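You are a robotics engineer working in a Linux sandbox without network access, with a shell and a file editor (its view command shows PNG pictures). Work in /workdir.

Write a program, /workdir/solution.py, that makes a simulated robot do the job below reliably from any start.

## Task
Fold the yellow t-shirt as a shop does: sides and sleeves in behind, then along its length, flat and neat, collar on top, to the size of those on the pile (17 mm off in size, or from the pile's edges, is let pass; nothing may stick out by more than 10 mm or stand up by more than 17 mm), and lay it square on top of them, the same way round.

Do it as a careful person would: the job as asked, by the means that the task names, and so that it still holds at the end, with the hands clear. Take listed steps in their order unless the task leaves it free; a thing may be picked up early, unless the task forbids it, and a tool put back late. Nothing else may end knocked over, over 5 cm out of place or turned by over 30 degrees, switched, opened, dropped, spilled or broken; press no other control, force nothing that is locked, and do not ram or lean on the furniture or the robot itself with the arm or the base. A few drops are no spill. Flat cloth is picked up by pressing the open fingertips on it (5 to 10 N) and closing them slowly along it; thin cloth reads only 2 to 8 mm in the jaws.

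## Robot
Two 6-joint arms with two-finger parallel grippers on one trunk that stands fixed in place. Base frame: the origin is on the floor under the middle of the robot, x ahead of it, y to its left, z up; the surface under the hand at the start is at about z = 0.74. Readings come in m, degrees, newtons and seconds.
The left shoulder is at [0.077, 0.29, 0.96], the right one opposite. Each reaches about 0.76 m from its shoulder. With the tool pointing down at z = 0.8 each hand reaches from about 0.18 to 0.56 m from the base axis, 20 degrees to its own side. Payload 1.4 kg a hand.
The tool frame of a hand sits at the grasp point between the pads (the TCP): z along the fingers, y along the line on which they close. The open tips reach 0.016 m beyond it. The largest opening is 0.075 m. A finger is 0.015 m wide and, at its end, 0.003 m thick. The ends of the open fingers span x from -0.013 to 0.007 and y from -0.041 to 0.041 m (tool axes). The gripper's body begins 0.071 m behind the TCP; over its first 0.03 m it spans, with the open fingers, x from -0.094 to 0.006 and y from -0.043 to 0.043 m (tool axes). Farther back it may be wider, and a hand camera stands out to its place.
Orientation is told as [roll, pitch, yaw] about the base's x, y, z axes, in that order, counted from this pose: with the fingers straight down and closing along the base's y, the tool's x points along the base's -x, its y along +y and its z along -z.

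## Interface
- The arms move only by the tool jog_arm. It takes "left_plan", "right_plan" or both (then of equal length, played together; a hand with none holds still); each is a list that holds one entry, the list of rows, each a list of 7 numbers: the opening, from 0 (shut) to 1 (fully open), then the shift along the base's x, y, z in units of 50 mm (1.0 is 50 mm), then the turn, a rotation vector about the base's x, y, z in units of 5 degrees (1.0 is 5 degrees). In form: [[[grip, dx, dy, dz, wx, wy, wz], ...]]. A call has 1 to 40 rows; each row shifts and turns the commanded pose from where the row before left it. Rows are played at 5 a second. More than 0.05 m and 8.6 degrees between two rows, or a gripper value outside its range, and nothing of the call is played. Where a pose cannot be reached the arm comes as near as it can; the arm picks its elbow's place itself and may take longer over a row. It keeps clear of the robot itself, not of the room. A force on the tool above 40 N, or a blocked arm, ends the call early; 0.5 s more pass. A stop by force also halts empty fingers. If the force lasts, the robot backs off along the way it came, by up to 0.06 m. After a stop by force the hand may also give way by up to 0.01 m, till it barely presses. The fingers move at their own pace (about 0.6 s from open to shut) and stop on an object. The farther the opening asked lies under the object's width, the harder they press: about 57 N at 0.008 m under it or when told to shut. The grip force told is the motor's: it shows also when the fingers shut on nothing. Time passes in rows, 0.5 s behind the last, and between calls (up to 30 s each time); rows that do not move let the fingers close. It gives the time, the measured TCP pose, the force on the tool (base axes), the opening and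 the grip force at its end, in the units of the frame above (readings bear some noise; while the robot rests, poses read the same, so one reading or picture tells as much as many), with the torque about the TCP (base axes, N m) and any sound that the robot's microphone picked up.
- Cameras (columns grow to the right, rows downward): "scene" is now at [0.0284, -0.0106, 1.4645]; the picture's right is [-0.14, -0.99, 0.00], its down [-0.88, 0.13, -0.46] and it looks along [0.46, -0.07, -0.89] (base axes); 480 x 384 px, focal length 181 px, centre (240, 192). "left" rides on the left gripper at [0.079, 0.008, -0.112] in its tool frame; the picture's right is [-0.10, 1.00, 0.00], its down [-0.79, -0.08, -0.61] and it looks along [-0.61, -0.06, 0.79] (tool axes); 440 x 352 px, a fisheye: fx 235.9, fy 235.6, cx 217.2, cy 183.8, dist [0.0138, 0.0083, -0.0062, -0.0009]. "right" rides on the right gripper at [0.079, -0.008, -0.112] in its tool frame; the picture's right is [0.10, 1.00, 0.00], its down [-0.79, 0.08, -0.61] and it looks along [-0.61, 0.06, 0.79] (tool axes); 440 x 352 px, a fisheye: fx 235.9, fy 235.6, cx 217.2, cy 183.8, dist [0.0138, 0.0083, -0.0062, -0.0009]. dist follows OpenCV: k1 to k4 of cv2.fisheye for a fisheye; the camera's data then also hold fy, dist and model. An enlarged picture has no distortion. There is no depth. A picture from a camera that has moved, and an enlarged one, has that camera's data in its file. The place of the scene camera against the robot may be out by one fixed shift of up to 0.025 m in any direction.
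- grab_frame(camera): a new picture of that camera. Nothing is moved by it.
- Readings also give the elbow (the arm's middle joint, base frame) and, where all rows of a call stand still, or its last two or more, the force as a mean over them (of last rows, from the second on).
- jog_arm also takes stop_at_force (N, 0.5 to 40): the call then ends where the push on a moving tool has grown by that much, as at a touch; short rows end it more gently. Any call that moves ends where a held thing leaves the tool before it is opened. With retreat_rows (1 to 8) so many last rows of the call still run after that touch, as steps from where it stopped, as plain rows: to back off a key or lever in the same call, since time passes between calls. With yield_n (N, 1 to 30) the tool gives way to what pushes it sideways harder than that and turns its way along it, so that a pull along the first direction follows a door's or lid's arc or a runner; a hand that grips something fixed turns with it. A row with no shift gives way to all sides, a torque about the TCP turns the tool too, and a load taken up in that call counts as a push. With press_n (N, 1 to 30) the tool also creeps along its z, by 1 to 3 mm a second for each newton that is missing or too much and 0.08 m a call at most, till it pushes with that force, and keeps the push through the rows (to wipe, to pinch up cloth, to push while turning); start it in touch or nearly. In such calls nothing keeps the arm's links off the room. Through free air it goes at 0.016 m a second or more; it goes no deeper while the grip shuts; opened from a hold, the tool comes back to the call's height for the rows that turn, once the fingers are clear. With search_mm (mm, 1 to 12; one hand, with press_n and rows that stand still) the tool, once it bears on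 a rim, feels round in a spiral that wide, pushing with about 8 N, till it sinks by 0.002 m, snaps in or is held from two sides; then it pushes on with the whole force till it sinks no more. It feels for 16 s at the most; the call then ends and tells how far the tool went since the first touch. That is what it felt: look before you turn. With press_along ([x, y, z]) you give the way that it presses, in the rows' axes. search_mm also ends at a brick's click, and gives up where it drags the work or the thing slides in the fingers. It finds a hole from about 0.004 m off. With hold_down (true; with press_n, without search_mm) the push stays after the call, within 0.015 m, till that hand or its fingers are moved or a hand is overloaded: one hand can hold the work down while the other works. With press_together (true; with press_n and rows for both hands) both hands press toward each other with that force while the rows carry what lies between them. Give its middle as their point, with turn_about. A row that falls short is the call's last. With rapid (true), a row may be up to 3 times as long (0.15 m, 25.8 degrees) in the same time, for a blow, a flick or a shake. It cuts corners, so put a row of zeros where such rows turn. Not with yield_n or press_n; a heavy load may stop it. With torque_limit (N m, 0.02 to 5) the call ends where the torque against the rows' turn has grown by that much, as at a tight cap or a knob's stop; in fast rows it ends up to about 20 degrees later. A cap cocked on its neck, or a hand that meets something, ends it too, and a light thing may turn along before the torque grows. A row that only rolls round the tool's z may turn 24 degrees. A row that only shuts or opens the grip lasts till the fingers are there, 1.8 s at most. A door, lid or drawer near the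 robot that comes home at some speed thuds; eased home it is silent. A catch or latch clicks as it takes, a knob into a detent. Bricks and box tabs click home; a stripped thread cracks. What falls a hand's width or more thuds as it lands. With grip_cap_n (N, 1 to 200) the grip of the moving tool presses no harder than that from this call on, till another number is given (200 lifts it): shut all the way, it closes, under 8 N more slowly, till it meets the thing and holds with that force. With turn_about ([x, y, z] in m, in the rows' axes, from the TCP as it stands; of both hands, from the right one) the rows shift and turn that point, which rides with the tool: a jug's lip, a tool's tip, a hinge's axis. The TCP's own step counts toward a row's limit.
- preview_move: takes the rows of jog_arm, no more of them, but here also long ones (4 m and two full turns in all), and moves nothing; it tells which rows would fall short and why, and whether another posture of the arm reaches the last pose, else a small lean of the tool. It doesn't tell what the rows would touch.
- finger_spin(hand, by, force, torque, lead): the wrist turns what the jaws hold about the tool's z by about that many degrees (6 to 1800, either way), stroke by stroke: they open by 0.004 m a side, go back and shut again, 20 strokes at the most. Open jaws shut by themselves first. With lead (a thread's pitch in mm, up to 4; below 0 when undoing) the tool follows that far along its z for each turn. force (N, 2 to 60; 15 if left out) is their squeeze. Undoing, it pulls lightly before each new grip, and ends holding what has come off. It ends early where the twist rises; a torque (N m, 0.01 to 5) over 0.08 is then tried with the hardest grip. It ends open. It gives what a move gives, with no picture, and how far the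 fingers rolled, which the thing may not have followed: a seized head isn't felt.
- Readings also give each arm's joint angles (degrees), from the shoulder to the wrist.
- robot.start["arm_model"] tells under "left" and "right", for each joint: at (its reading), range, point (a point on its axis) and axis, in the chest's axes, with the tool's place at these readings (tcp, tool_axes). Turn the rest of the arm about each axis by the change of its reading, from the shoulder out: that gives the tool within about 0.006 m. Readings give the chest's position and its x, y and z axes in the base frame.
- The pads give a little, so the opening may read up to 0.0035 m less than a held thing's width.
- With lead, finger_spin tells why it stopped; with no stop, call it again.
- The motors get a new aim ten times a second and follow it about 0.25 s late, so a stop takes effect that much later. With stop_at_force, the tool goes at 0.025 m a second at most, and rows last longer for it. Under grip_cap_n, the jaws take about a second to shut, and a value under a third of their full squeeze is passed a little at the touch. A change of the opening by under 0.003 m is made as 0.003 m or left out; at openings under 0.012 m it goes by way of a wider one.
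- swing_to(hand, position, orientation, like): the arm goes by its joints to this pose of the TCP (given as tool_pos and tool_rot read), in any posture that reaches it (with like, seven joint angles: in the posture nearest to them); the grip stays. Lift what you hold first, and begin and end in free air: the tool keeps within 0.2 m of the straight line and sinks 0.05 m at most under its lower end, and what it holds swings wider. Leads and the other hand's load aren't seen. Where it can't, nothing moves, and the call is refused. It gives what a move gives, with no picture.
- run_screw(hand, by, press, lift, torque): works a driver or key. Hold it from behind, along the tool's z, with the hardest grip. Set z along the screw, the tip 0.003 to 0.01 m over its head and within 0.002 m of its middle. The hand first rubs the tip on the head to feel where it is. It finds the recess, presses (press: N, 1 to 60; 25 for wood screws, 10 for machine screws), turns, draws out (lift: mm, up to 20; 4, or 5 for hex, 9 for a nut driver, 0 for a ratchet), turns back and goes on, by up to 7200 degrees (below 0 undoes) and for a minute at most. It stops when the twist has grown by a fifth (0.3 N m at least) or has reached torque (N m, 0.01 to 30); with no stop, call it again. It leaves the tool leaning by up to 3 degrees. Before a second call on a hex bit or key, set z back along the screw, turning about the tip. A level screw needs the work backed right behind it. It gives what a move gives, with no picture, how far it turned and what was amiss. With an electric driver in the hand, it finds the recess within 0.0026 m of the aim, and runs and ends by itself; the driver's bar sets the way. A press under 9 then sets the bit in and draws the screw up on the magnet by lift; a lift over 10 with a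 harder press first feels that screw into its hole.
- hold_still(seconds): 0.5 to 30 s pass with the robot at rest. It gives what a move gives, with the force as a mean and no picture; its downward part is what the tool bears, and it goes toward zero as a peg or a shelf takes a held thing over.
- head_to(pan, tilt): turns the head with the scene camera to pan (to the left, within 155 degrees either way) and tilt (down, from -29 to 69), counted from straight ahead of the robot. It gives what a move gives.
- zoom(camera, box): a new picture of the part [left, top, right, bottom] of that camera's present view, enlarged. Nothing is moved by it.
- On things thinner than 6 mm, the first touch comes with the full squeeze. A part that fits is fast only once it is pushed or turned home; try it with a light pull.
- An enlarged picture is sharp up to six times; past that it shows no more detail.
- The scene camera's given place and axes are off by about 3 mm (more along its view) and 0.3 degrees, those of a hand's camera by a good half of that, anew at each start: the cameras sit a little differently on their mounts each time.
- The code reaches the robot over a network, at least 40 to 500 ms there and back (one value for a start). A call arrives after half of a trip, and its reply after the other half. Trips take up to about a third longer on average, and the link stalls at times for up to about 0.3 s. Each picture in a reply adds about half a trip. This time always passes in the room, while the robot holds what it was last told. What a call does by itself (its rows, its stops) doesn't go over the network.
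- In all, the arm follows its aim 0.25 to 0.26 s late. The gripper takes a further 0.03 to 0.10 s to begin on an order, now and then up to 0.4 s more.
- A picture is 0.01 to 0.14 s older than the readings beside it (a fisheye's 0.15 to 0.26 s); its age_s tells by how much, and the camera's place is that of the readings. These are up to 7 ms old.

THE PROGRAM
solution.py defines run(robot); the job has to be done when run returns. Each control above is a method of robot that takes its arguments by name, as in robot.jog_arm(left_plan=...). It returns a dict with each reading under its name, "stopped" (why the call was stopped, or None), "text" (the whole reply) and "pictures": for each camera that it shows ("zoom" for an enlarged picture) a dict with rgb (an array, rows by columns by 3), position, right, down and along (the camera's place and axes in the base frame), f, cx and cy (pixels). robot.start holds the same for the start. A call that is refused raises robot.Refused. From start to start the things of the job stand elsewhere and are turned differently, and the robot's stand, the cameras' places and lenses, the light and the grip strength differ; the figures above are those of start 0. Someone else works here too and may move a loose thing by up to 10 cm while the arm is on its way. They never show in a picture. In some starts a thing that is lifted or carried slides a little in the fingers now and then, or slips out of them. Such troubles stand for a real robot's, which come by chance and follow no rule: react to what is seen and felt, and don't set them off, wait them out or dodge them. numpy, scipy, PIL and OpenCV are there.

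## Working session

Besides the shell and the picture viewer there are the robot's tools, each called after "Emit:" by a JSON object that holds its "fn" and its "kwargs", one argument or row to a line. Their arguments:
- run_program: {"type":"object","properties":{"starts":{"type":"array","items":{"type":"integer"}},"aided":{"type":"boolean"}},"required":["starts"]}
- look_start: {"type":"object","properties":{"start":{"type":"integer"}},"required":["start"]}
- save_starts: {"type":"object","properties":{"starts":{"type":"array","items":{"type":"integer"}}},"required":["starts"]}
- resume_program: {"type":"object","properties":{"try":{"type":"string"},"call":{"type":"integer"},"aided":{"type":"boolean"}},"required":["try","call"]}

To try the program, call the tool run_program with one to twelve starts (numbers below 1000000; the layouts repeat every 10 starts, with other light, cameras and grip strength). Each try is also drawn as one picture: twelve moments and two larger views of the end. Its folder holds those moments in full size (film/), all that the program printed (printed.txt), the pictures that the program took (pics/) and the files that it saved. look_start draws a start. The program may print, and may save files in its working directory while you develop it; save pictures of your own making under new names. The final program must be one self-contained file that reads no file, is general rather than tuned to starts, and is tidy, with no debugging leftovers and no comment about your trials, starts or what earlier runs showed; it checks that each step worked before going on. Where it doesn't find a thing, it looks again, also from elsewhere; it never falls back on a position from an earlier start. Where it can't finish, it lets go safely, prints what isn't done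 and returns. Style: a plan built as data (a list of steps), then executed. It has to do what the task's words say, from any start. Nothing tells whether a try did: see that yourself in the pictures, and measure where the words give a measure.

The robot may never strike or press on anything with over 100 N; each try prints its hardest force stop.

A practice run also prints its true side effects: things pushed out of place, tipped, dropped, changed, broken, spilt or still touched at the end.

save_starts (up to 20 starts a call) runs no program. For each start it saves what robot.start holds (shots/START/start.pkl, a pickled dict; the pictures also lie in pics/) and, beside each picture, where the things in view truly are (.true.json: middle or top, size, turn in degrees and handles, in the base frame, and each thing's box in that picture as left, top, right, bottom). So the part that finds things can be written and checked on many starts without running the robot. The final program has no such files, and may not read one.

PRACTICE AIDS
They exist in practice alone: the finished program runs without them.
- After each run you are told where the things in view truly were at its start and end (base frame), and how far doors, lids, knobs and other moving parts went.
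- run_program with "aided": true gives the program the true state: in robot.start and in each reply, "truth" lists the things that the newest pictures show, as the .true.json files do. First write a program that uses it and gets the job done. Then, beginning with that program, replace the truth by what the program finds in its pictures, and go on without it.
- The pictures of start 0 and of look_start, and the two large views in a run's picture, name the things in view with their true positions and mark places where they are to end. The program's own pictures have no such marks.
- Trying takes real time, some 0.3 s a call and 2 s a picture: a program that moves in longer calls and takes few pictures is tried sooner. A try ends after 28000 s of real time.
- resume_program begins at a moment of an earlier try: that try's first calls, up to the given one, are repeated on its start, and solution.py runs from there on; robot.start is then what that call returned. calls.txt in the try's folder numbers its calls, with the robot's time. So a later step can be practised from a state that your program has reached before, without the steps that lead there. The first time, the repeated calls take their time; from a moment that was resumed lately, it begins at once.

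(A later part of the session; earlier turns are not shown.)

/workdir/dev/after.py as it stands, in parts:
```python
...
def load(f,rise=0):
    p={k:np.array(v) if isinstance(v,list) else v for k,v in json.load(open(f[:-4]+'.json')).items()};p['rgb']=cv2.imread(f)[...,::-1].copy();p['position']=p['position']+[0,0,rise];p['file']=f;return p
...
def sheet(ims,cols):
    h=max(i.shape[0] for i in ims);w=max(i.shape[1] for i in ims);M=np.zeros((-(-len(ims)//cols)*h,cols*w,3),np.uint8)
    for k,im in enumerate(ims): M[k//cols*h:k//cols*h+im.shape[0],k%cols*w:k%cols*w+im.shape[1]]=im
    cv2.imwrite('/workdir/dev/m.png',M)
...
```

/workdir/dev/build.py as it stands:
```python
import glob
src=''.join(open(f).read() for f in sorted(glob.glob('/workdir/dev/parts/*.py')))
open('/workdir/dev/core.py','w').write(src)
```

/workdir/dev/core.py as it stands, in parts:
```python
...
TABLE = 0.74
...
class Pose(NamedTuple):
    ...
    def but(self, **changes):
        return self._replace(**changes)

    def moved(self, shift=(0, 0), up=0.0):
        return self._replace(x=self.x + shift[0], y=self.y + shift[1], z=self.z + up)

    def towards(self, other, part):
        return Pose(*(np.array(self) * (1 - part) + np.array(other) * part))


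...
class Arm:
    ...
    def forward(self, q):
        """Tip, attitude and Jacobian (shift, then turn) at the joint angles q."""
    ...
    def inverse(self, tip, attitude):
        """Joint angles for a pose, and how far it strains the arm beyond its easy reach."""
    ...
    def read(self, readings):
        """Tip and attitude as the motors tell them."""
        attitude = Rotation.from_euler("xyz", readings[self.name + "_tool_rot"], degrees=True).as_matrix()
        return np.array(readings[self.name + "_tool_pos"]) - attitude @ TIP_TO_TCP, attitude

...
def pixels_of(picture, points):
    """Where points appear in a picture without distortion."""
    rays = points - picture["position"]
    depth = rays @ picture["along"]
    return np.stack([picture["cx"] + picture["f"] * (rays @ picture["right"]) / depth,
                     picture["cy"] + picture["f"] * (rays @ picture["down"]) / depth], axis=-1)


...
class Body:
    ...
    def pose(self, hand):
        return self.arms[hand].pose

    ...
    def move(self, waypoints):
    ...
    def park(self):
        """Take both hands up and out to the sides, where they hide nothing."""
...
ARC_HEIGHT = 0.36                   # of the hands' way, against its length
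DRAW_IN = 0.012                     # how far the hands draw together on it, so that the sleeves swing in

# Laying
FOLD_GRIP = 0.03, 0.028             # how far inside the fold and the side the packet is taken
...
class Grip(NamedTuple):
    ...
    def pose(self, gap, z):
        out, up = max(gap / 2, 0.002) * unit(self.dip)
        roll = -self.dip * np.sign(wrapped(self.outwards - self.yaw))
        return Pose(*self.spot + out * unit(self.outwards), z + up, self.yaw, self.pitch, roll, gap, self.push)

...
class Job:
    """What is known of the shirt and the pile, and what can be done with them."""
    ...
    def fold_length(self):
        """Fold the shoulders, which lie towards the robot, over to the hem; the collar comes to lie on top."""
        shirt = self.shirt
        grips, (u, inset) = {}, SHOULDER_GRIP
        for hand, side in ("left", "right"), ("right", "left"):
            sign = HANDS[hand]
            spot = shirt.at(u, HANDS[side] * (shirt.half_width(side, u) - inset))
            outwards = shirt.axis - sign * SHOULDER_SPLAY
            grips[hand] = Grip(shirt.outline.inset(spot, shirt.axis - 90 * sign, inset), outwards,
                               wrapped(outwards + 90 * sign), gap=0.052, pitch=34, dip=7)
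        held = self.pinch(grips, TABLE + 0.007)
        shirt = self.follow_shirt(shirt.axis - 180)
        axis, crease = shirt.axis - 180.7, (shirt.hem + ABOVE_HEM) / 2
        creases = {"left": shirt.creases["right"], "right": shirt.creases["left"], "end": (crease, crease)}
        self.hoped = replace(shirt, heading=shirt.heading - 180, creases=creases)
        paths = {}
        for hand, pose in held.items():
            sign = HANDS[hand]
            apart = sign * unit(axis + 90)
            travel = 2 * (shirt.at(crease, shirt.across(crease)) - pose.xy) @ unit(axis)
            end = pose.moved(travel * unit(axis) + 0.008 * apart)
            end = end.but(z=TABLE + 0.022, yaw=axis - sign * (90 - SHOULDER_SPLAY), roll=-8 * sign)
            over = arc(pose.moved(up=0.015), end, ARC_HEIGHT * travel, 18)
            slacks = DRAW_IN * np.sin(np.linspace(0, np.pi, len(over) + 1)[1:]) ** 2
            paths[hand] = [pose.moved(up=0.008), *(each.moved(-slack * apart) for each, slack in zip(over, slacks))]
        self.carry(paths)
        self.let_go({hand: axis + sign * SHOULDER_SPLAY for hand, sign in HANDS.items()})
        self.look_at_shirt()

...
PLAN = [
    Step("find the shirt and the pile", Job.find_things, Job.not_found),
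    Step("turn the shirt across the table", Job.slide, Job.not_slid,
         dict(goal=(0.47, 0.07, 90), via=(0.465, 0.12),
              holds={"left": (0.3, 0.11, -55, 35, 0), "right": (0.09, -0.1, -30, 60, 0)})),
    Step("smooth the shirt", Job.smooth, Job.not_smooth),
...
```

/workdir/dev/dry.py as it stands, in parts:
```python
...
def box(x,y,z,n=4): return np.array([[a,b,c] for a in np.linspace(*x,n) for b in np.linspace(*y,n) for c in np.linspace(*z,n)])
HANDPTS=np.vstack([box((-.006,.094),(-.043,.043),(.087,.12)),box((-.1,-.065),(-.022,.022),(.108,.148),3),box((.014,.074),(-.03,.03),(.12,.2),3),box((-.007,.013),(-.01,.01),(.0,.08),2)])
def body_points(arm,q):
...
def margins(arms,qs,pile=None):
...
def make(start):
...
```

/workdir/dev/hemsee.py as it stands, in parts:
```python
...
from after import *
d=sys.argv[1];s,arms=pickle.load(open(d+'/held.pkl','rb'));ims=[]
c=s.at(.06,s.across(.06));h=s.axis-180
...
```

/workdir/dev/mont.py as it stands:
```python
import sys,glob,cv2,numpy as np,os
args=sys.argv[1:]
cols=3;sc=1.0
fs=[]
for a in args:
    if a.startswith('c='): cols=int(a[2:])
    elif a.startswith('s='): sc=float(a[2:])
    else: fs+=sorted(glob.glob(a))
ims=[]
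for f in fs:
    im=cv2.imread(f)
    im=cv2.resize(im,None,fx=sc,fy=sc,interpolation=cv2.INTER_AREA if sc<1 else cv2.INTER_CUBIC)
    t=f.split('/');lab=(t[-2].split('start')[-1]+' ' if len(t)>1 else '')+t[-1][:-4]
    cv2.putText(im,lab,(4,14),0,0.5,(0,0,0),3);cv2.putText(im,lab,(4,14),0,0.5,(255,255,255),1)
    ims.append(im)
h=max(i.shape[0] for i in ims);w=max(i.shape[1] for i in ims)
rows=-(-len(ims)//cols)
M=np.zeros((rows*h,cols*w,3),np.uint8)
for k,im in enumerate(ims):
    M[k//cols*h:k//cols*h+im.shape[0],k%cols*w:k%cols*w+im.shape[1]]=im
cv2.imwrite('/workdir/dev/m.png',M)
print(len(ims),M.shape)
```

View /workdir/dev/m.png

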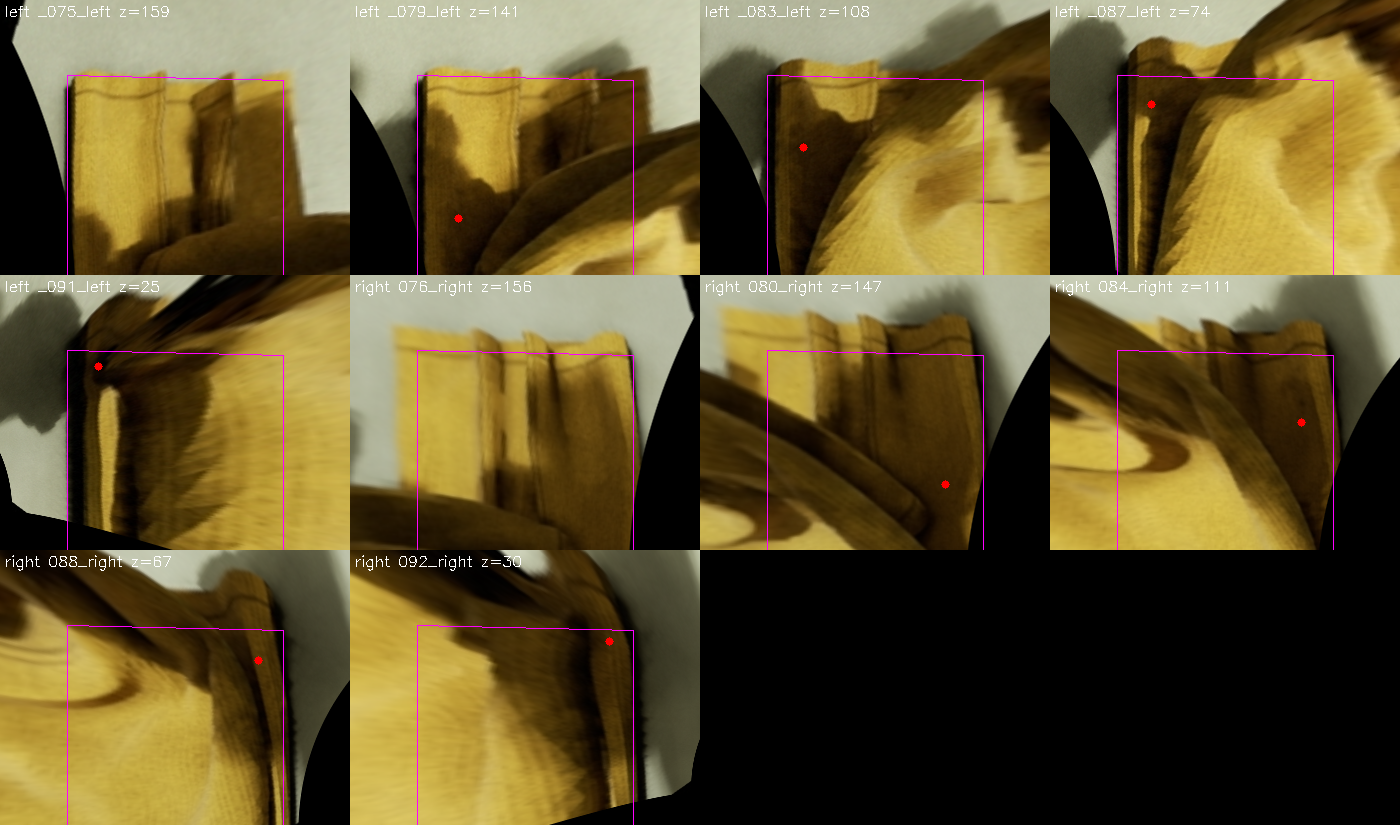

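```bash
cd /workdir; cat runs/054_start1146/calls.txt | cut -c1-150 | sed -n 1,16p; ls runs/054_start1146 runs/054_start1146/film; python dev/mont.py c=3 s=0.7 'runs/054_start1146/film/0[0-5]*'
```

```text
1 3.0 s jog_arm
2 4.2 s head_to
3 4.3 s grab_frame
4 4.4 s zoom
5 4.7 s grab_frame
6 4.8 s zoom
7 5.1 s grab_frame
8 5.2 s zoom
9 9.4 s jog_arm
10 9.4 s zoom
11 9.6 s grab_frame
12 9.8 s grab_frame
13 15.5 s jog_arm
14 20.2 s jog_arm
15 20.3 s grab_frame
16 20.4 s zoom
runs/054_start1146:
calls.txt
core_used.py
film
film.png
log.txt
pics
printed.txt
s7_060_zoom.pkl
s7_060_zoom.png
s7_069_zoom.pkl
s7_069_zoom.png
s7_071_zoom.pkl
s7_071_zoom.png
s7_077_zoom.pkl
s7_077_zoom.png
s7_082_zoom.pkl
s7_082_zoom.png
s7h_056_zoom.pkl
s7h_056_zoom.png
s7h_057_left.pkl
s7h_057_left.png
s7h_058_right.pkl
s7h_058_right.png
s7h_073_zoom.pkl
s7h_073_zoom.png
s7h_074_left.pkl
s7h_074_left.png
s7h_075_right.pkl
s7h_075_right.png
solution.py
state_7.pkl

runs/054_start1146/film:
00_90s.png
01_95s.png
02_105s.png
03_111s.png
04_118s.png
05_120s.png
06_120s.png
07_120s.png
08_130s.png
09_137s.png
10_141s.png
11_142s.png
6 (560, 1344, 3)
```

View /workdir/dev/m.png

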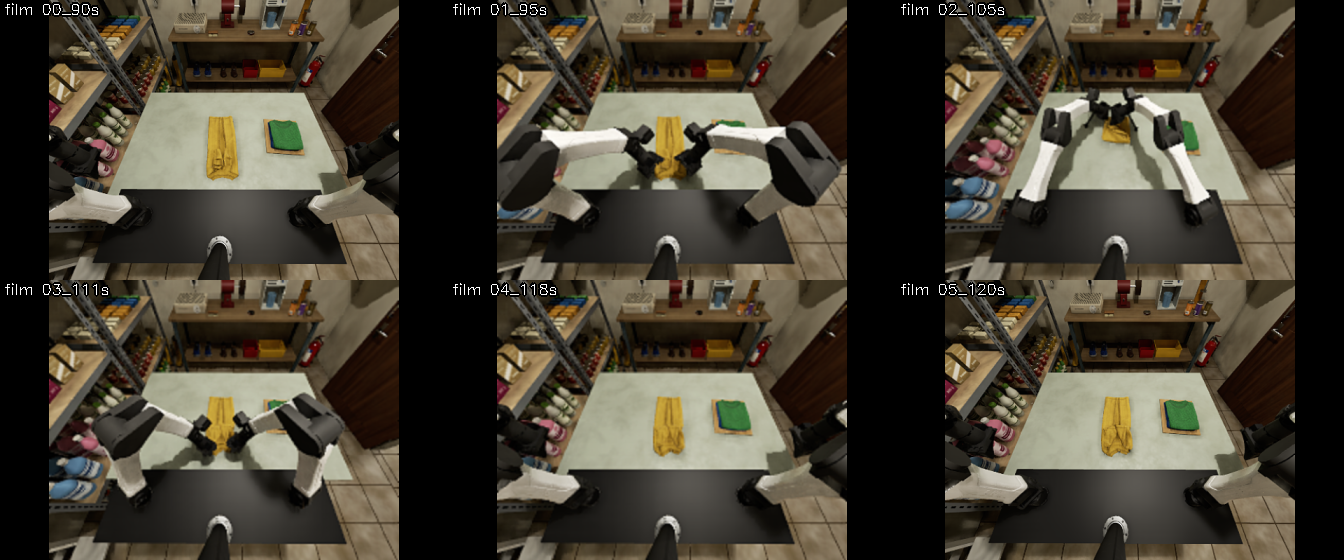

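```bash
cd /workdir; python - <<'EOF'
import cv2
im=cv2.imread('runs/054_start1146/film/02_105s.png');print(im.shape)
h,w=im.shape[:2]
cv2.imwrite('dev/m.png',cv2.resize(im[int(h*.25):int(h*.65),int(w*.33):int(w*.67)],None,fx=4.5,fy=4.5,interpolation=cv2.INTER_CUBIC))
EOF
python - <<'EOF'
import sys;sys.path.insert(0,'/workdir/dev')
import dry,core,numpy as np
from core import *
np.set_printoptions(precision=0,suppress=True,linewidth=200)
for H,k in[(.36,0),(.29,.3)]:
    core.ARC_HEIGHT=H
    core.arc=lambda start,end,height,count:[start.towards(end,(1-np.cos(a))/2).moved(up=height*np.sin(a)*(1-k*np.cos(a))) for a in np.linspace(0,np.pi,count+1)[1:]]
    job,f=dry.make(6);job.verbose=False;job.body.park()
    for st in PLAN[1:7]:
        if st.action is not Job.smooth: st.action(job,**st.settings)
    def carry(paths):
        for i in range(len(paths['left'])):
            job.body.move({h:[p[i]] for h,p in paths.items()});A=job.body.arms
            print(i,np.array(paths['right'][i][:3])*1e3,np.degrees(A['right'].q),round(dry.margins(A,{h:A[h].q for h in A})['hands']))
    job.carry=carry;job.fold_length()
EOF
```

```text
(400, 640, 3)
0 [277. -68. 757.] [ 35.  25.  39. -68.  34.  96.] 55
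1 [280. -68. 789.] [ 34.  20.  37. -60.  34.  96.] 55
2 [289. -67. 812.] [ 34.  17.  34. -55.  34.  95.] 52
3 [304. -66. 835.] [ 33.  16.  29. -49.  34.  92.] 49
4 [324. -64. 855.] [ 31.  17.  23. -45.  34.  89.] 45
5 [348. -63. 872.] [ 30.  19.  16. -41.  34.  85.] 43
6 [376. -62. 886.] [ 28.  22.   8. -38.  33.  81.] 42
7 [407. -61. 896.] [ 26.  26.  -0. -36.  33.  75.] 45
8 [440. -61. 903.] [ 24.  31. -10. -34.  32.  69.] 51
9 [474. -62. 905.] [ 23.  37. -19. -32.  31.  63.] 61
10 [508. -64. 902.] [ 21.  44. -30. -30.  30.  57.] 54
11 [541. -66. 896.] [ 20.  52. -43. -27.  29.  51.] 51
12 [573. -68. 885.] [ 18.  59. -53. -27.  28.  45.] 55
13 [601. -71. 871.] [ 17.  62. -53. -35.  28.  39.] 64
14 [625. -74. 853.] [ 16.  65. -53. -42.  27.  35.] 74
15 [644. -77. 833.] [ 15.  67. -53. -48.  26.  31.] 82
16 [659. -79. 810.] [ 15.  71. -53. -53.  26.  28.] 89
17 [668. -80. 787.] [ 14.  74. -53. -58.  26.  27.] 93
18 [671. -81. 762.] [ 14.  76. -53. -61.  25.  26.] 95
0 [277. -68. 757.] [ 35.  25.  39. -68.  34.  96.] 55
1 [280. -68. 778.] [ 34.  21.  38. -63.  34.  96.] 55
2 [289. -67. 792.] [ 34.  20.  35. -59.  34.  95.] 52
3 [304. -66. 806.] [ 33.  20.  31. -56.  34.  92.] 49
4 [324. -64. 820.] [ 31.  21.  27. -53.  34.  89.] 45
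5 [348. -63. 834.] [ 30.  22.  20. -50.  34.  85.] 43
6 [376. -62. 847.] [ 28.  25.  13. -46.  33.  81.] 42
7 [407. -61. 860.] [ 26.  28.   5. -44.  33.  75.] 45
8 [440. -61. 870.] [ 24.  33.  -4. -41.  32.  69.] 51
9 [474. -62. 877.] [ 23.  38. -15. -38.  31.  63.] 61
10 [508. -64. 881.] [ 21.  44. -26. -35.  30.  57.] 54
11 [541. -66. 881.] [ 20.  52. -39. -31.  29.  51.] 51
12 [573. -68. 876.] [ 18.  60. -53. -28.  28.  45.] 54
13 [601. -71. 867.] [ 17.  62. -53. -35.  28.  40.] 64
14 [625. -74. 852.] [ 16.  65. -53. -42.  27.  35.] 73
15 [644. -77. 834.] [ 15.  67. -53. -48.  26.  31.] 82
16 [659. -79. 812.] [ 15.  70. -53. -53.  26.  28.] 89
17 [668. -80. 788.] [ 14.  73. -53. -58.  26.  27.] 93
18 [671. -81. 762.] [ 14.  76. -53. -61.  25.  26.] 95
```

View /workdir/dev/m.png

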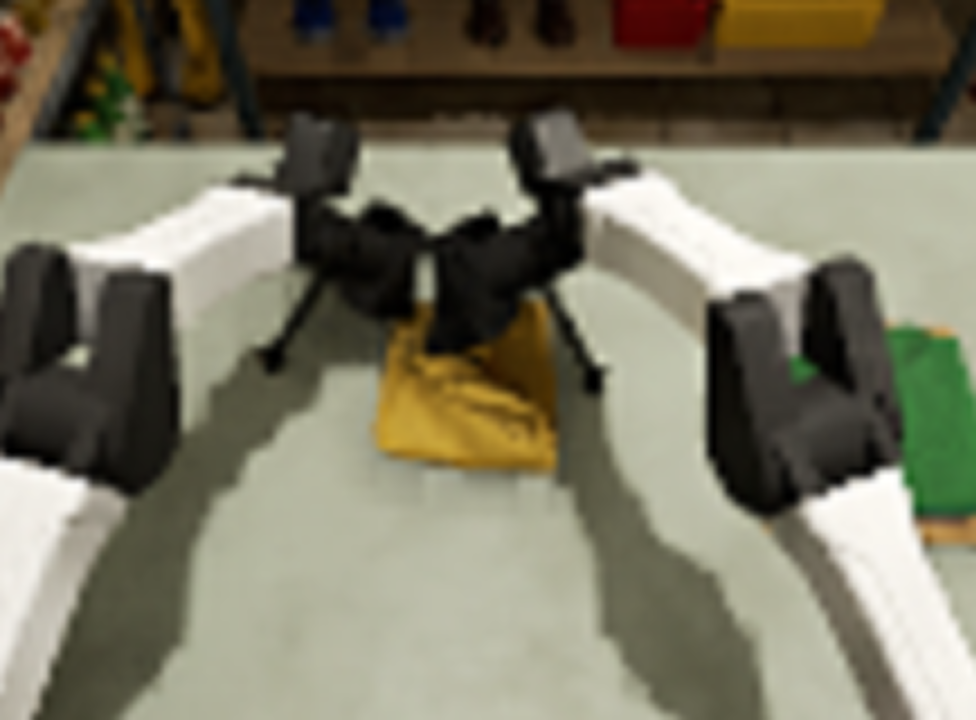

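```bash
cd /workdir
cat > dev/overlay.py <<'EOF'
import sys;sys.path.insert(0,'/workdir/dev')
from after import *
import dry
d=sys.argv[1];s,arms=pickle.load(open(d+'/held.pkl','rb'));ims=[]
def edges(x,y,z):
    V=np.array([[a,b,c] for a in x for b in y for c in z]);return [(V[i],V[j]) for i in range(8) for j in range(i) if bin(i^j).count('1')==1]
for f in sorted(glob.glob(d+'/s7f_*_zoom.pkl'))[:int(sys.argv[2])]:
    p,T,r=pickle.load(open(f,'rb'));S=2.5;im=cv2.resize(np.clip(p['rgb'][...,::-1]/255.,0,1)**.5*255,None,fx=S,fy=S,interpolation=cv2.INTER_CUBIC).clip(0,255).astype('u1')
    for hand,a in arms.items():
        tip,R=a.read(r);q=a.inverse(tip,R)[0];t2,R2,_=a.forward(q+a.joint_error);t2=t2+a.offset;R2=Rotation.from_rotvec(a.leftover[3:]).as_matrix()@R2
        if hand=='left':
          for e in edges((-.006,.094),(-.043,.043),(.087,.12)):
            P=(pixels_of(p,np.array(e)@R2.T+t2)*S).astype(int);cv2.line(im,tuple(P[0]),tuple(P[1]),(255,0,255),1)
    c=pixels_of(p,t2+[0,.05,.06])*S;x,y=int(c[0]),int(c[1]);ims.append(im[max(0,y-220):y+200,max(0,x-250):x+250])
sheet(ims,3)
EOF
python dev/overlay.py runs/047_start1146 6
```

```text
Traceback (most recent call last):
  File "/workdir/dev/overlay.py", line 4, in <module>
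    d=sys.argv[1];s,arms=pickle.load(open(d+'/held.pkl','rb'));ims=[]
                                     ~~~~^^^^^^^^^^^^^^^^^^^^
FileNotFoundError: [Errno 2] No such file or directory: 'runs/047_start1146/held.pkl'
```

View /workdir/dev/m.png

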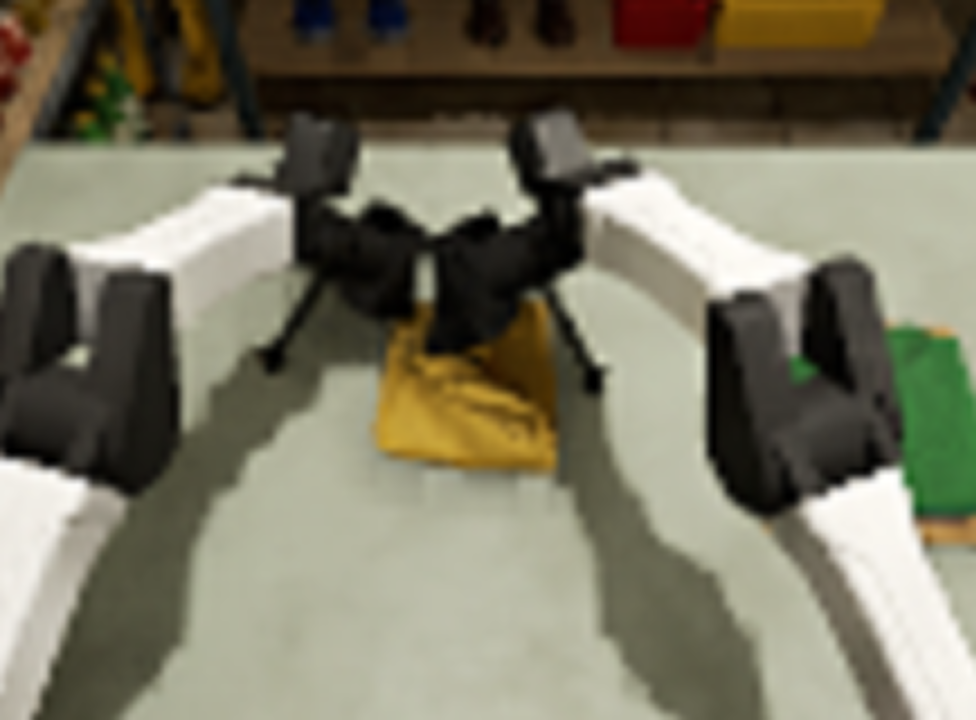

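```bash
cd /workdir; python dev/overlay.py runs/049_start1141 6
```

```text
(no output)
```

View /workdir/dev/m.png

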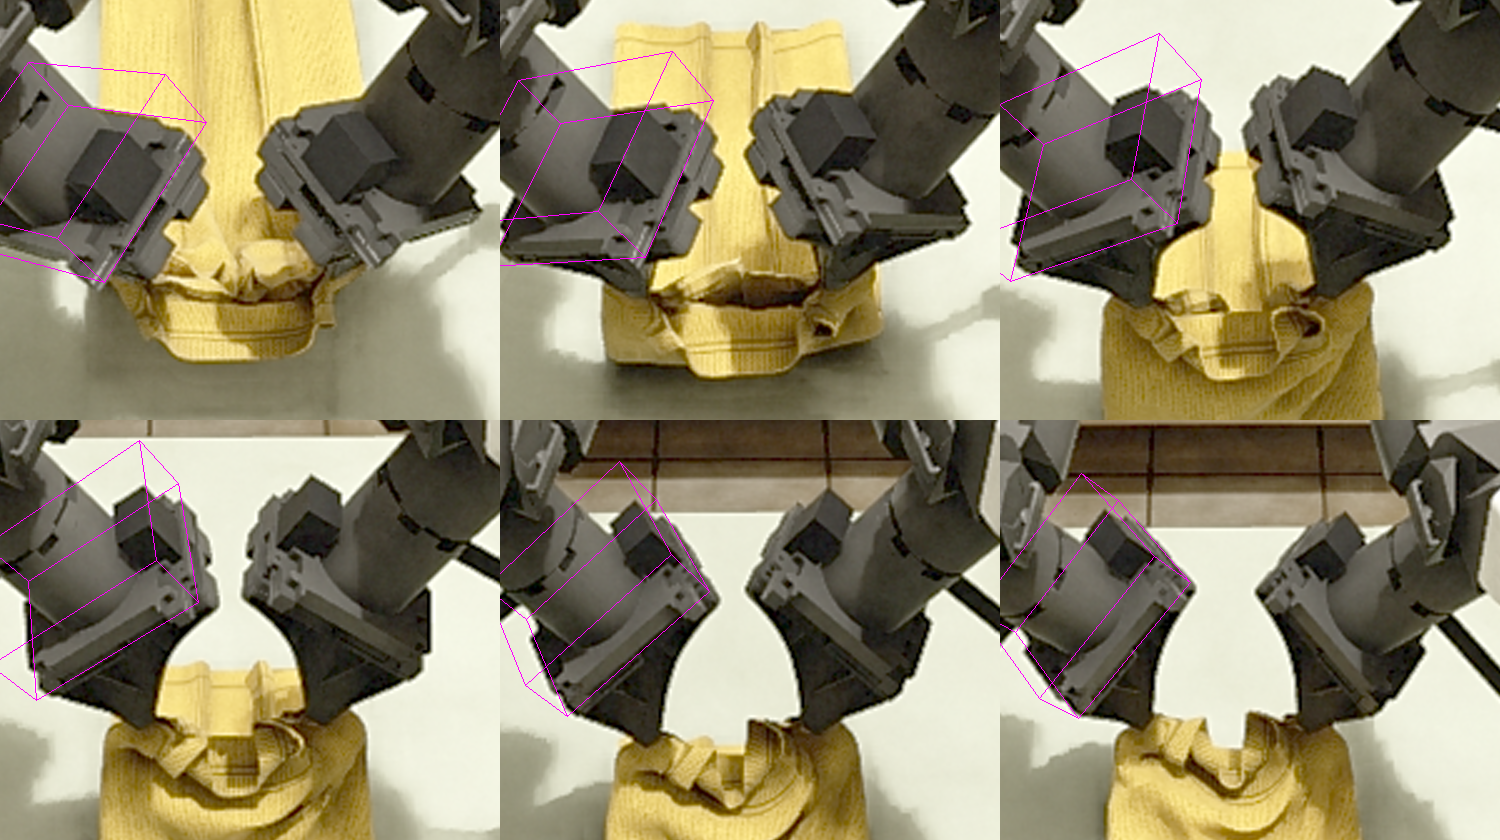

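```bash
cd /workdir; python - <<'EOF'
p='dev/dry.py';s=open(p).read()
s=s.replace("HANDPTS=np.vstack([box((-.006,.094),(-.043,.043),(.087,.12)),","HANDPTS=np.vstack([box((.05,.098),(-.035,.035),(.068,.09),5),box((-.006,.094),(-.043,.043),(.087,.12),5),")
open(p,'w').write(s)
p='dev/parts/f_job.py';s=open(p).read()
s=s.replace("""DRAW_IN = 0.012                     # how far the hands draw together on it, so that the sleeves swing in
""","""DRAW_IN = 0.012                     # how far the hands draw together on it, so that the sleeves swing in
LEAN_OUT = 14                       # how far they lean apart meanwhile, to keep clear of each other
""")
s=s.replace("""            slacks = DRAW_IN * np.sin(np.linspace(0, np.pi, len(over) + 1)[1:]) ** 2
            paths[hand] = [pose.moved(up=0.008), *(each.moved(-slack * apart) for each, slack in zip(over, slacks))]
""","""            paths[hand] = [pose.moved(up=0.008)] + [
                each.moved(-DRAW_IN * part ** 2 * apart).but(pitch=each.pitch + LEAN_OUT * part)
                for each, part in zip(over, np.sin(np.linspace(0, np.pi, len(over) + 1)[1:]))]
""")
open(p,'w').write(s)
EOF
python dev/build.py; python - <<'EOF'
import sys;sys.path.insert(0,'/workdir/dev')
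import dry,core,numpy as np
from core import *
np.set_printoptions(precision=0,suppress=True,linewidth=200)
for L,D in[(0,.012),(14,.012),(18,.012),(22,.02)]:
    core.LEAN_OUT=L;core.DRAW_IN=D
    job,f=dry.make(6);job.verbose=False;job.body.park()
    for st in PLAN[1:7]:
        if st.action is not Job.smooth: st.action(job,**st.settings)
    def carry(paths):
        out=[]
        for i in range(len(paths['left'])):
            job.body.move({h:[p[i]] for h,p in paths.items()});A=job.body.arms;m=dry.margins(A,{h:A[h].q for h in A},job.pile)
            out.append([m['hands'],m['rpile'],m['rtable'],m['lplate'],m['rJ5']])
        print(L,D);print(np.array(out).T)
    job.carry=carry;job.fold_length()
EOF
python dev/dry.py 'range(10)' | tail -14
```

```text
0 0.012
[[ 42.  41.  38.  33.  28.  24.  21.  21.  25.  33.  28.  28.  34.  44.  55.  65.  73.  78.  79.]
 [ 65.  64.  73.  81.  95. 113. 127. 138. 145. 147. 144. 137. 124. 104.  80.  70.  59.  60.  60.]
 [ 48.  79. 103. 126. 146. 164. 178. 189. 196. 198. 195. 188. 175. 155. 131. 106.  79.  53.  28.]
 [ 43.  46.  63.  84. 104. 125. 153. 185. 223. 264. 292. 318. 331. 343. 354. 364. 371. 376. 378.]
 [ 56.  56.  56.  56.  56.  56.  57.  57.  58.  59.  60.  61.  62.  62.  63.  64.  64.  64.  65.]]
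14 0.012
[[ 42.  49.  53.  57.  59.  63.  67.  73.  80.  90.  83.  79.  76.  75.  75.  80.  82.  82.  79.]
 [ 65.  63.  71.  72.  77.  86.  97. 105. 110. 111. 109. 104.  95.  84.  78.  68.  57.  59.  60.]
 [ 48.  73.  91. 108. 124. 137. 148. 156. 161. 162. 160. 155. 146. 135. 122.  99.  75.  51.  28.]
 [ 43.  49.  67.  89. 110. 134. 161. 192. 227. 264. 289. 313. 328. 342. 354. 364. 372. 376. 378.]
 [ 56.  53.  51.  49.  47.  45.  44.  44.  44.  45.  47.  49.  52.  55.  58.  60.  62.  63.  65.]]
18 0.012
[[ 42.  51.  58.  63.  69.  74.  80.  88.  96. 104. 100.  94.  90.  86.  83.  84.  85.  84.  79.]
 [ 65.  63.  67.  68.  77.  78.  88.  95. 100. 101.  99.  94.  86.  76.  78.  67.  57.  59.  60.]
 [ 48.  72.  88. 103. 117. 129. 139. 146. 151. 152. 150. 145. 137. 127. 115.  97.  74.  51.  28.]
 [ 43.  50.  69.  89. 111. 136. 162. 194. 228. 264. 288. 312. 326. 340. 354. 364. 372. 376. 378.]
 [ 56.  52.  49.  47.  44.  42.  40.  40.  40.  41.  43.  46.  49.  53.  56.  59.  61.  63.  65.]]
22 0.02
[[ 42.  53.  60.  66.  71.  76.  82.  86.  87.  89.  89.  92.  91.  88.  86.  84.  86.  85.  79.]
 [ 65.  62.  63.  70.  73.  80.  80.  85.  90.  91.  89.  84.  81.  81.  71.  69.  58.  59.  60.]
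 [ 48.  70.  84.  98. 110. 121. 130. 136. 141. 142. 140. 135. 129. 119. 108.  95.  73.  50.  28.]
 [ 43.  50.  70.  90. 112. 139. 164. 196. 229. 263. 288. 311. 325. 339. 353. 364. 372. 376. 378.]
 [ 56.  52.  48.  45.  42.  39.  37.  36.  36.  37.  40.  43.  47.  51.  55.  58.  61.  63.  65.]]
turn the shirt across the table : rplate=27#5 llean=-30#0 rlean=-23#0
smooth the shirt : rpile=35#1 llean=-15#4 rlean=-24#4
fold the near side in : 
draw the shirt nearer : 
fold the far side in : llean=-2#0
turn the collar towards the robot : lJ6=9#0 rtable=30#0 rlean=-39#0
fold the shoulders over to the hem : lplate=24#0 ltable=22#0 rplate=24#0 rpile=13#3 rtable=26#0 llean=-20#1 rlean=-18#1
make room for the pile : ltable=26#0 rpile=19#1 rtable=14#0 hands=16#0 llean=-18#0 rlean=-24#0
push the pile in front of the shirt : rpile=10#9 rJ4=12#1 rlean=-11#6
line the shirt up with the pile : ltable=24#8 rtable=12#0 llean=-18#8 rlean=-26#0
pull the shirt onto the pile : lplate=18#2 lpile=20#0 rpile=15#5 rtable=35#5 rlean=-7#5
pat the shirt flat : hands=22#4
push the pile back into its place : rpile=24#5 rJ6=6#9 rlean=-11#7
time 242.9
```

```bash
cd /workdir; cat > dev/rowm.py <<'EOF'
# per-waypoint margins of one step: rowm.py START STEP [exec...]
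import sys;sys.path.insert(0,'/workdir/dev')
import dry,core,numpy as np
from core import *
np.set_printoptions(precision=0,suppress=True,linewidth=250)
for a in sys.argv[3:]: exec(a)
job,f=dry.make(int(sys.argv[1]));job.verbose=False;job.body.park();k=int(sys.argv[2])
for st in PLAN[1:k]:
    if st.action is not Job.smooth: st.action(job,**st.settings)
    if st.action is Job.push_pile:
        for _ in range(5):
            if st.fault(job,**st.settings): st.action(job,**st.settings)
    job.fake_after(st)
old=job.body.move
def move(paths):
    out=[]
    for i in range(len(list(paths.values())[0])):
        old({h:[p[i]] for h,p in paths.items()});A=job.body.arms;m=dry.margins(A,{h:A[h].q for h in A},job.pile)
        out.append([A['right'].pose.x*1e3,(A['right'].pose.z-TABLE)*1e3,m['hands'],min(m['rpile'],m['lpile']),m['ltable'],m['rtable']])
    print(sys._getframe(1).f_code.co_name,'x z hands pile ltable rtable');print(np.array(out).T)
job.body.move=move;st=PLAN[k];st.action(job,**st.settings)
EOF
python dev/rowm.py 0 8; python dev/rowm.py 0 10;  python dev/rowm.py 0 11; python dev/rowm.py 0 12
```

```text
hover x z hands pile ltable rtable
[[580. 580. 580. 580.]
 [140.  55.  55.  55.]
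 [ 22.  16.  16.  16.]
 [121.  61.  61.  61.]
 [172.  94.  94.  94.]
 [172.  94.  94.  94.]]
rub x z hands pile ltable rtable
[[580. 580. 580. 580. 605. 629. 654. 679. 676. 676. 676. 676. 676.]
 [ 28.  19.  12.  12.  12.  12.  12.  12.  12.  12.  12.  32.  72.]
 [ 16.  16.  16.  16.  23.  34.  40.  46.  47.  47.  47.  47.  48.]
 [ 52.  52.  52.  52.  44.  44.  44.  46.  47.  47.  47.  47.  49.]
 [ 67.  58.  51.  51.  49.  42.  35.  27.  26.  26.  26.  46.  83.]
 [ 67.  58.  51.  51.  45.  35.  25.  14.  15.  15.  15.  35.  73.]]
park x z hands pile ltable rtable
[[676. 676. 200.]
 [120. 140. 180.]
 [ 51.  53. 485.]
 [ 67.  84. 197.]
 [127. 145. 248.]
 [117. 135. 248.]]
hover x z hands pile ltable rtable
[[675. 675. 675. 675.]
 [140.  55.  55.  55.]
 [ 45.  40.  40.  40.]
 [ 81.  57.  57.  57.]
 [147.  69.  69.  69.]
 [132.  54.  54.  54.]]
rub x z hands pile ltable rtable
[[675. 675. 675. 675. 679. 678. 678. 678. 678. 678.]
 [ 28.  19.  12.  12.  12.  12.  12.  12.  32.  72.]
 [ 39.  39.  39.  39.  43.  47.  47.  47.  47.  48.]
 [ 56.  56.  56.  56.  56.  55.  55.  55.  55.  69.]
 [ 43.  35.  28.  28.  26.  27.  27.  27.  46.  84.]
 [ 27.  18.  12.  12.  14.  14.  14.  14.  34.  73.]]
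park x z hands pile ltable rtable
[[678. 678. 200.]
 [120. 140. 180.]
 [ 51.  53. 485.]
 [ 78.  84. 268.]
 [128. 145. 248.]
 [117. 135. 248.]]
hover x z hands pile ltable rtable
[[582. 582. 582. 582.]
 [140. 101. 101. 101.]
 [ 40.  40.  40.  40.]
 [119.  91.  91.  91.]
 [176. 137. 137. 137.]
 [170. 133. 133. 133.]]
pinch x z hands pile ltable rtable
[[582. 582. 582. 582. 582. 582. 582. 582. 586. 590. 593. 597. 601. 605. 605. 605.]
 [ 37.  25.  18.  13.   9.   7.   7.   7.   6.   6.   5.   5.   5.   4.   4.   4.]
 [ 38.  38.  38.  38.  38.  38.  38.  38.  38.  39.  39.  40.  40.  40.  40.  40.]
 [ 50.  38.  32.  27.  23.  21.  21.  21.  19.  18.  17.  15.  18.  19.  19.  19.]
 [ 73.  61.  54.  49.  45.  43.  43.  43.  42.  42.  41.  41.  41.  40.  40.  40.]
 [ 72.  60.  53.  48.  44.  42.  42.  42.  41.  40.  39.  37.  36.  35.  35.  35.]]
carry x z hands pile ltable rtable
[[605. 595. 586. 577. 567. 549. 530. 512. 501. 490. 480. 469. 458. 447. 437. 426. 415. 404. 394. 383. 372. 361. 351. 340.]
 [ 16.  46.  66.  87. 107. 114. 120. 127. 126. 124. 123. 121. 120. 119. 117. 116. 115. 113. 112. 111. 109. 108. 106. 105.]
 [ 40.  40.  39.  40.  41.  42.  44.  46.  46.  46.  46.  46.  46.  46.  46.  46.  46.  46.  46.  46.  46.  46.  46.  46.]
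 [ 24.  56.  72.  87.  99. 104. 106. 107. 107. 107. 107. 107. 105. 103. 101.  99.  97.  96.  94.  92.  91.  91.  91.  91.]
 [ 52.  82. 101. 121. 140. 146. 151. 156. 154. 153. 151. 149. 147. 145. 144. 142. 140. 138. 136. 135. 133. 131. 129. 127.]
 [ 46.  79. 101. 121. 140. 146. 151. 156. 154. 153. 151. 149. 147. 145. 144. 142. 140. 138. 136. 135. 133. 131. 129. 127.]]
carry x z hands pile ltable rtable
[[334. 327. 321. 315. 309.]
 [102.  99.  97.  94.  91.]
 [ 46.  46.  46.  46.  46.]
 [ 89.  86.  83.  80.  77.]
 [124. 121. 118. 115. 112.]
 [124. 121. 118. 115. 112.]]
let_go x z hands pile ltable rtable
[[309. 309. 309. 297. 285. 275. 271.]
 [ 91.  91.  91.  91.  94. 106. 151.]
 [ 46.  46.  46.  46.  46.  46.  46.]
 [ 77.  77.  77.  79.  87.  95. 134.]
 [112. 112. 112. 114. 121. 137. 185.]
 [112. 112. 112. 114. 121. 137. 185.]]
park x z hands pile ltable rtable
[[271. 271. 200.]
 [151. 151. 180.]
 [ 41.  41. 485.]
 [134. 139. 268.]
 [185. 190. 248.]
 [185. 190. 248.]]
hover x z hands pile ltable rtable
[[323. 323. 323. 323.]
 [140. 127. 127. 127.]
 [ 26.  26.  26.  26.]
 [ 97.  89.  89.  89.]
 [179. 166. 166. 166.]
 [179. 166. 166. 166.]]
pat x z hands pile ltable rtable
[[323. 323. 323. 323. 323. 323. 323. 376. 376. 376. 376. 376. 376. 376. 430. 430. 430. 430. 430. 430. 430. 475. 475. 475. 475. 475. 475. 475.]
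 [107.  92.  77.  67.  67.  77. 107. 107.  92.  77.  67.  67.  77. 107. 107.  92.  77.  67.  67.  77. 107. 107.  92.  77.  67.  67.  77. 107.]
 [ 26.  26.  26.  26.  26.  26.  26.  22.  22.  22.  22.  22.  22.  22.  22.  22.  22.  22.  22.  22.  22.  30.  30.  30.  30.  30.  30.  30.]
 [ 78.  67.  62.  52.  52.  62.  78.  78.  65.  62.  52.  52.  62.  78.  78.  65.  62.  52.  52.  62.  78.  78.  69.  62.  52.  52.  62.  78.]
 [146. 131. 116. 106. 106. 116. 146. 146. 131. 116. 106. 106. 116. 146. 146. 131. 116. 106. 106. 116. 146. 146. 131. 116. 106. 106. 116. 146.]
 [146. 131. 116. 106. 106. 116. 146. 146. 131. 116. 106. 106. 116. 146. 146. 131. 116. 106. 106. 116. 146. 146. 131. 116. 106. 106. 116. 146.]]
park x z hands pile ltable rtable
[[475. 475. 200.]
 [120. 140. 180.]
 [ 30.  30. 485.]
 [ 84.  99. 268.]
 [159. 179. 248.]
 [159. 179. 248.]]
```

```bash
cd /workdir; for v in "(.31,.062,-65,-65,32),(.31,-.062,68,68,32)" "(.31,.067,-70,-70,32),(.31,-.067,72,72,31)" "(.31,.066,-62,-62,32),(.31,-.066,64,64,30)" ; do echo $v; python dev/dry.py 'range(10)' "H=dict(zip(HANDS,($v)))" 'PLAN[8].settings["holds"]=H;PLAN[10].settings["holds"]=H' | grep -E "make room|line the"; done
```

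```text
(.31,.062,-65,-65,32),(.31,-.062,68,68,32)
make room for the pile : ltable=29#0 rpile=18#1 rtable=15#0 hands=10#1 llean=-15#0 rlean=-21#0
line the shirt up with the pile : ltable=28#8 rtable=13#0 hands=28#1 llean=-15#8 rlean=-22#0
(.31,.067,-70,-70,32),(.31,-.067,72,72,31)
make room for the pile : ltable=29#0 rpile=21#1 rtable=16#0 hands=20#1 llean=-16#0 rlean=-23#0
line the shirt up with the pile : ltable=27#8 rtable=14#0 llean=-16#8 rlean=-24#0
(.31,.066,-62,-62,32),(.31,-.066,64,64,30)
make room for the pile : ltable=32#0 rpile=22#1 rtable=18#0 hands=13#0 llean=-14#0 rlean=-21#0
line the shirt up with the pile : ltable=30#8 rtable=16#0 hands=30#1 llean=-14#8 rlean=-22#0
```

```bash
cd /workdir; for v in "(.31,.066,-85,-85,32),(.31,-.066,88,88,32)" "(.31,.067,-80,-80,34),(.31,-.067,80,80,31)" "(.30,.067,-78,-78,35),(.30,-.067,78,78,32)" ; do echo $v; python dev/dry.py 'range(10)' "H=dict(zip(HANDS,($v)))" 'PLAN[8].settings["holds"]=H;PLAN[10].settings["holds"]=H' | grep -E "make room|line the"; done; python dev/mont.py c=4 s=0.8 'runs/046_start114[0-7]/s8h_*zoom.png'
```

```text
(.31,.066,-85,-85,32),(.31,-.066,88,88,32)
make room for the pile : ltable=25#0 rpile=21#1 rtable=16#0 llean=-21#0 rlean=-28#0
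line the shirt up with the pile : ltable=24#8 rtable=13#0 llean=-22#8 rlean=-29#0
(.31,.067,-80,-80,34),(.31,-.067,80,80,31)
make room for the pile : ltable=22#0 rpile=20#1 rtable=16#0 hands=31#1 llean=-19#0 rlean=-26#0
line the shirt up with the pile : ltable=21#8 rtable=14#0 llean=-19#8 rlean=-27#0
(.30,.067,-78,-78,35),(.30,-.067,78,78,32)
make room for the pile : ltable=25#0 rpile=17#1 rtable=19#0 hands=33#1 llean=-15#0 rlean=-22#0
line the shirt up with the pile : ltable=24#8 rtable=17#0 llean=-15#8 rlean=-23#0
8 (614, 1536, 3)
```

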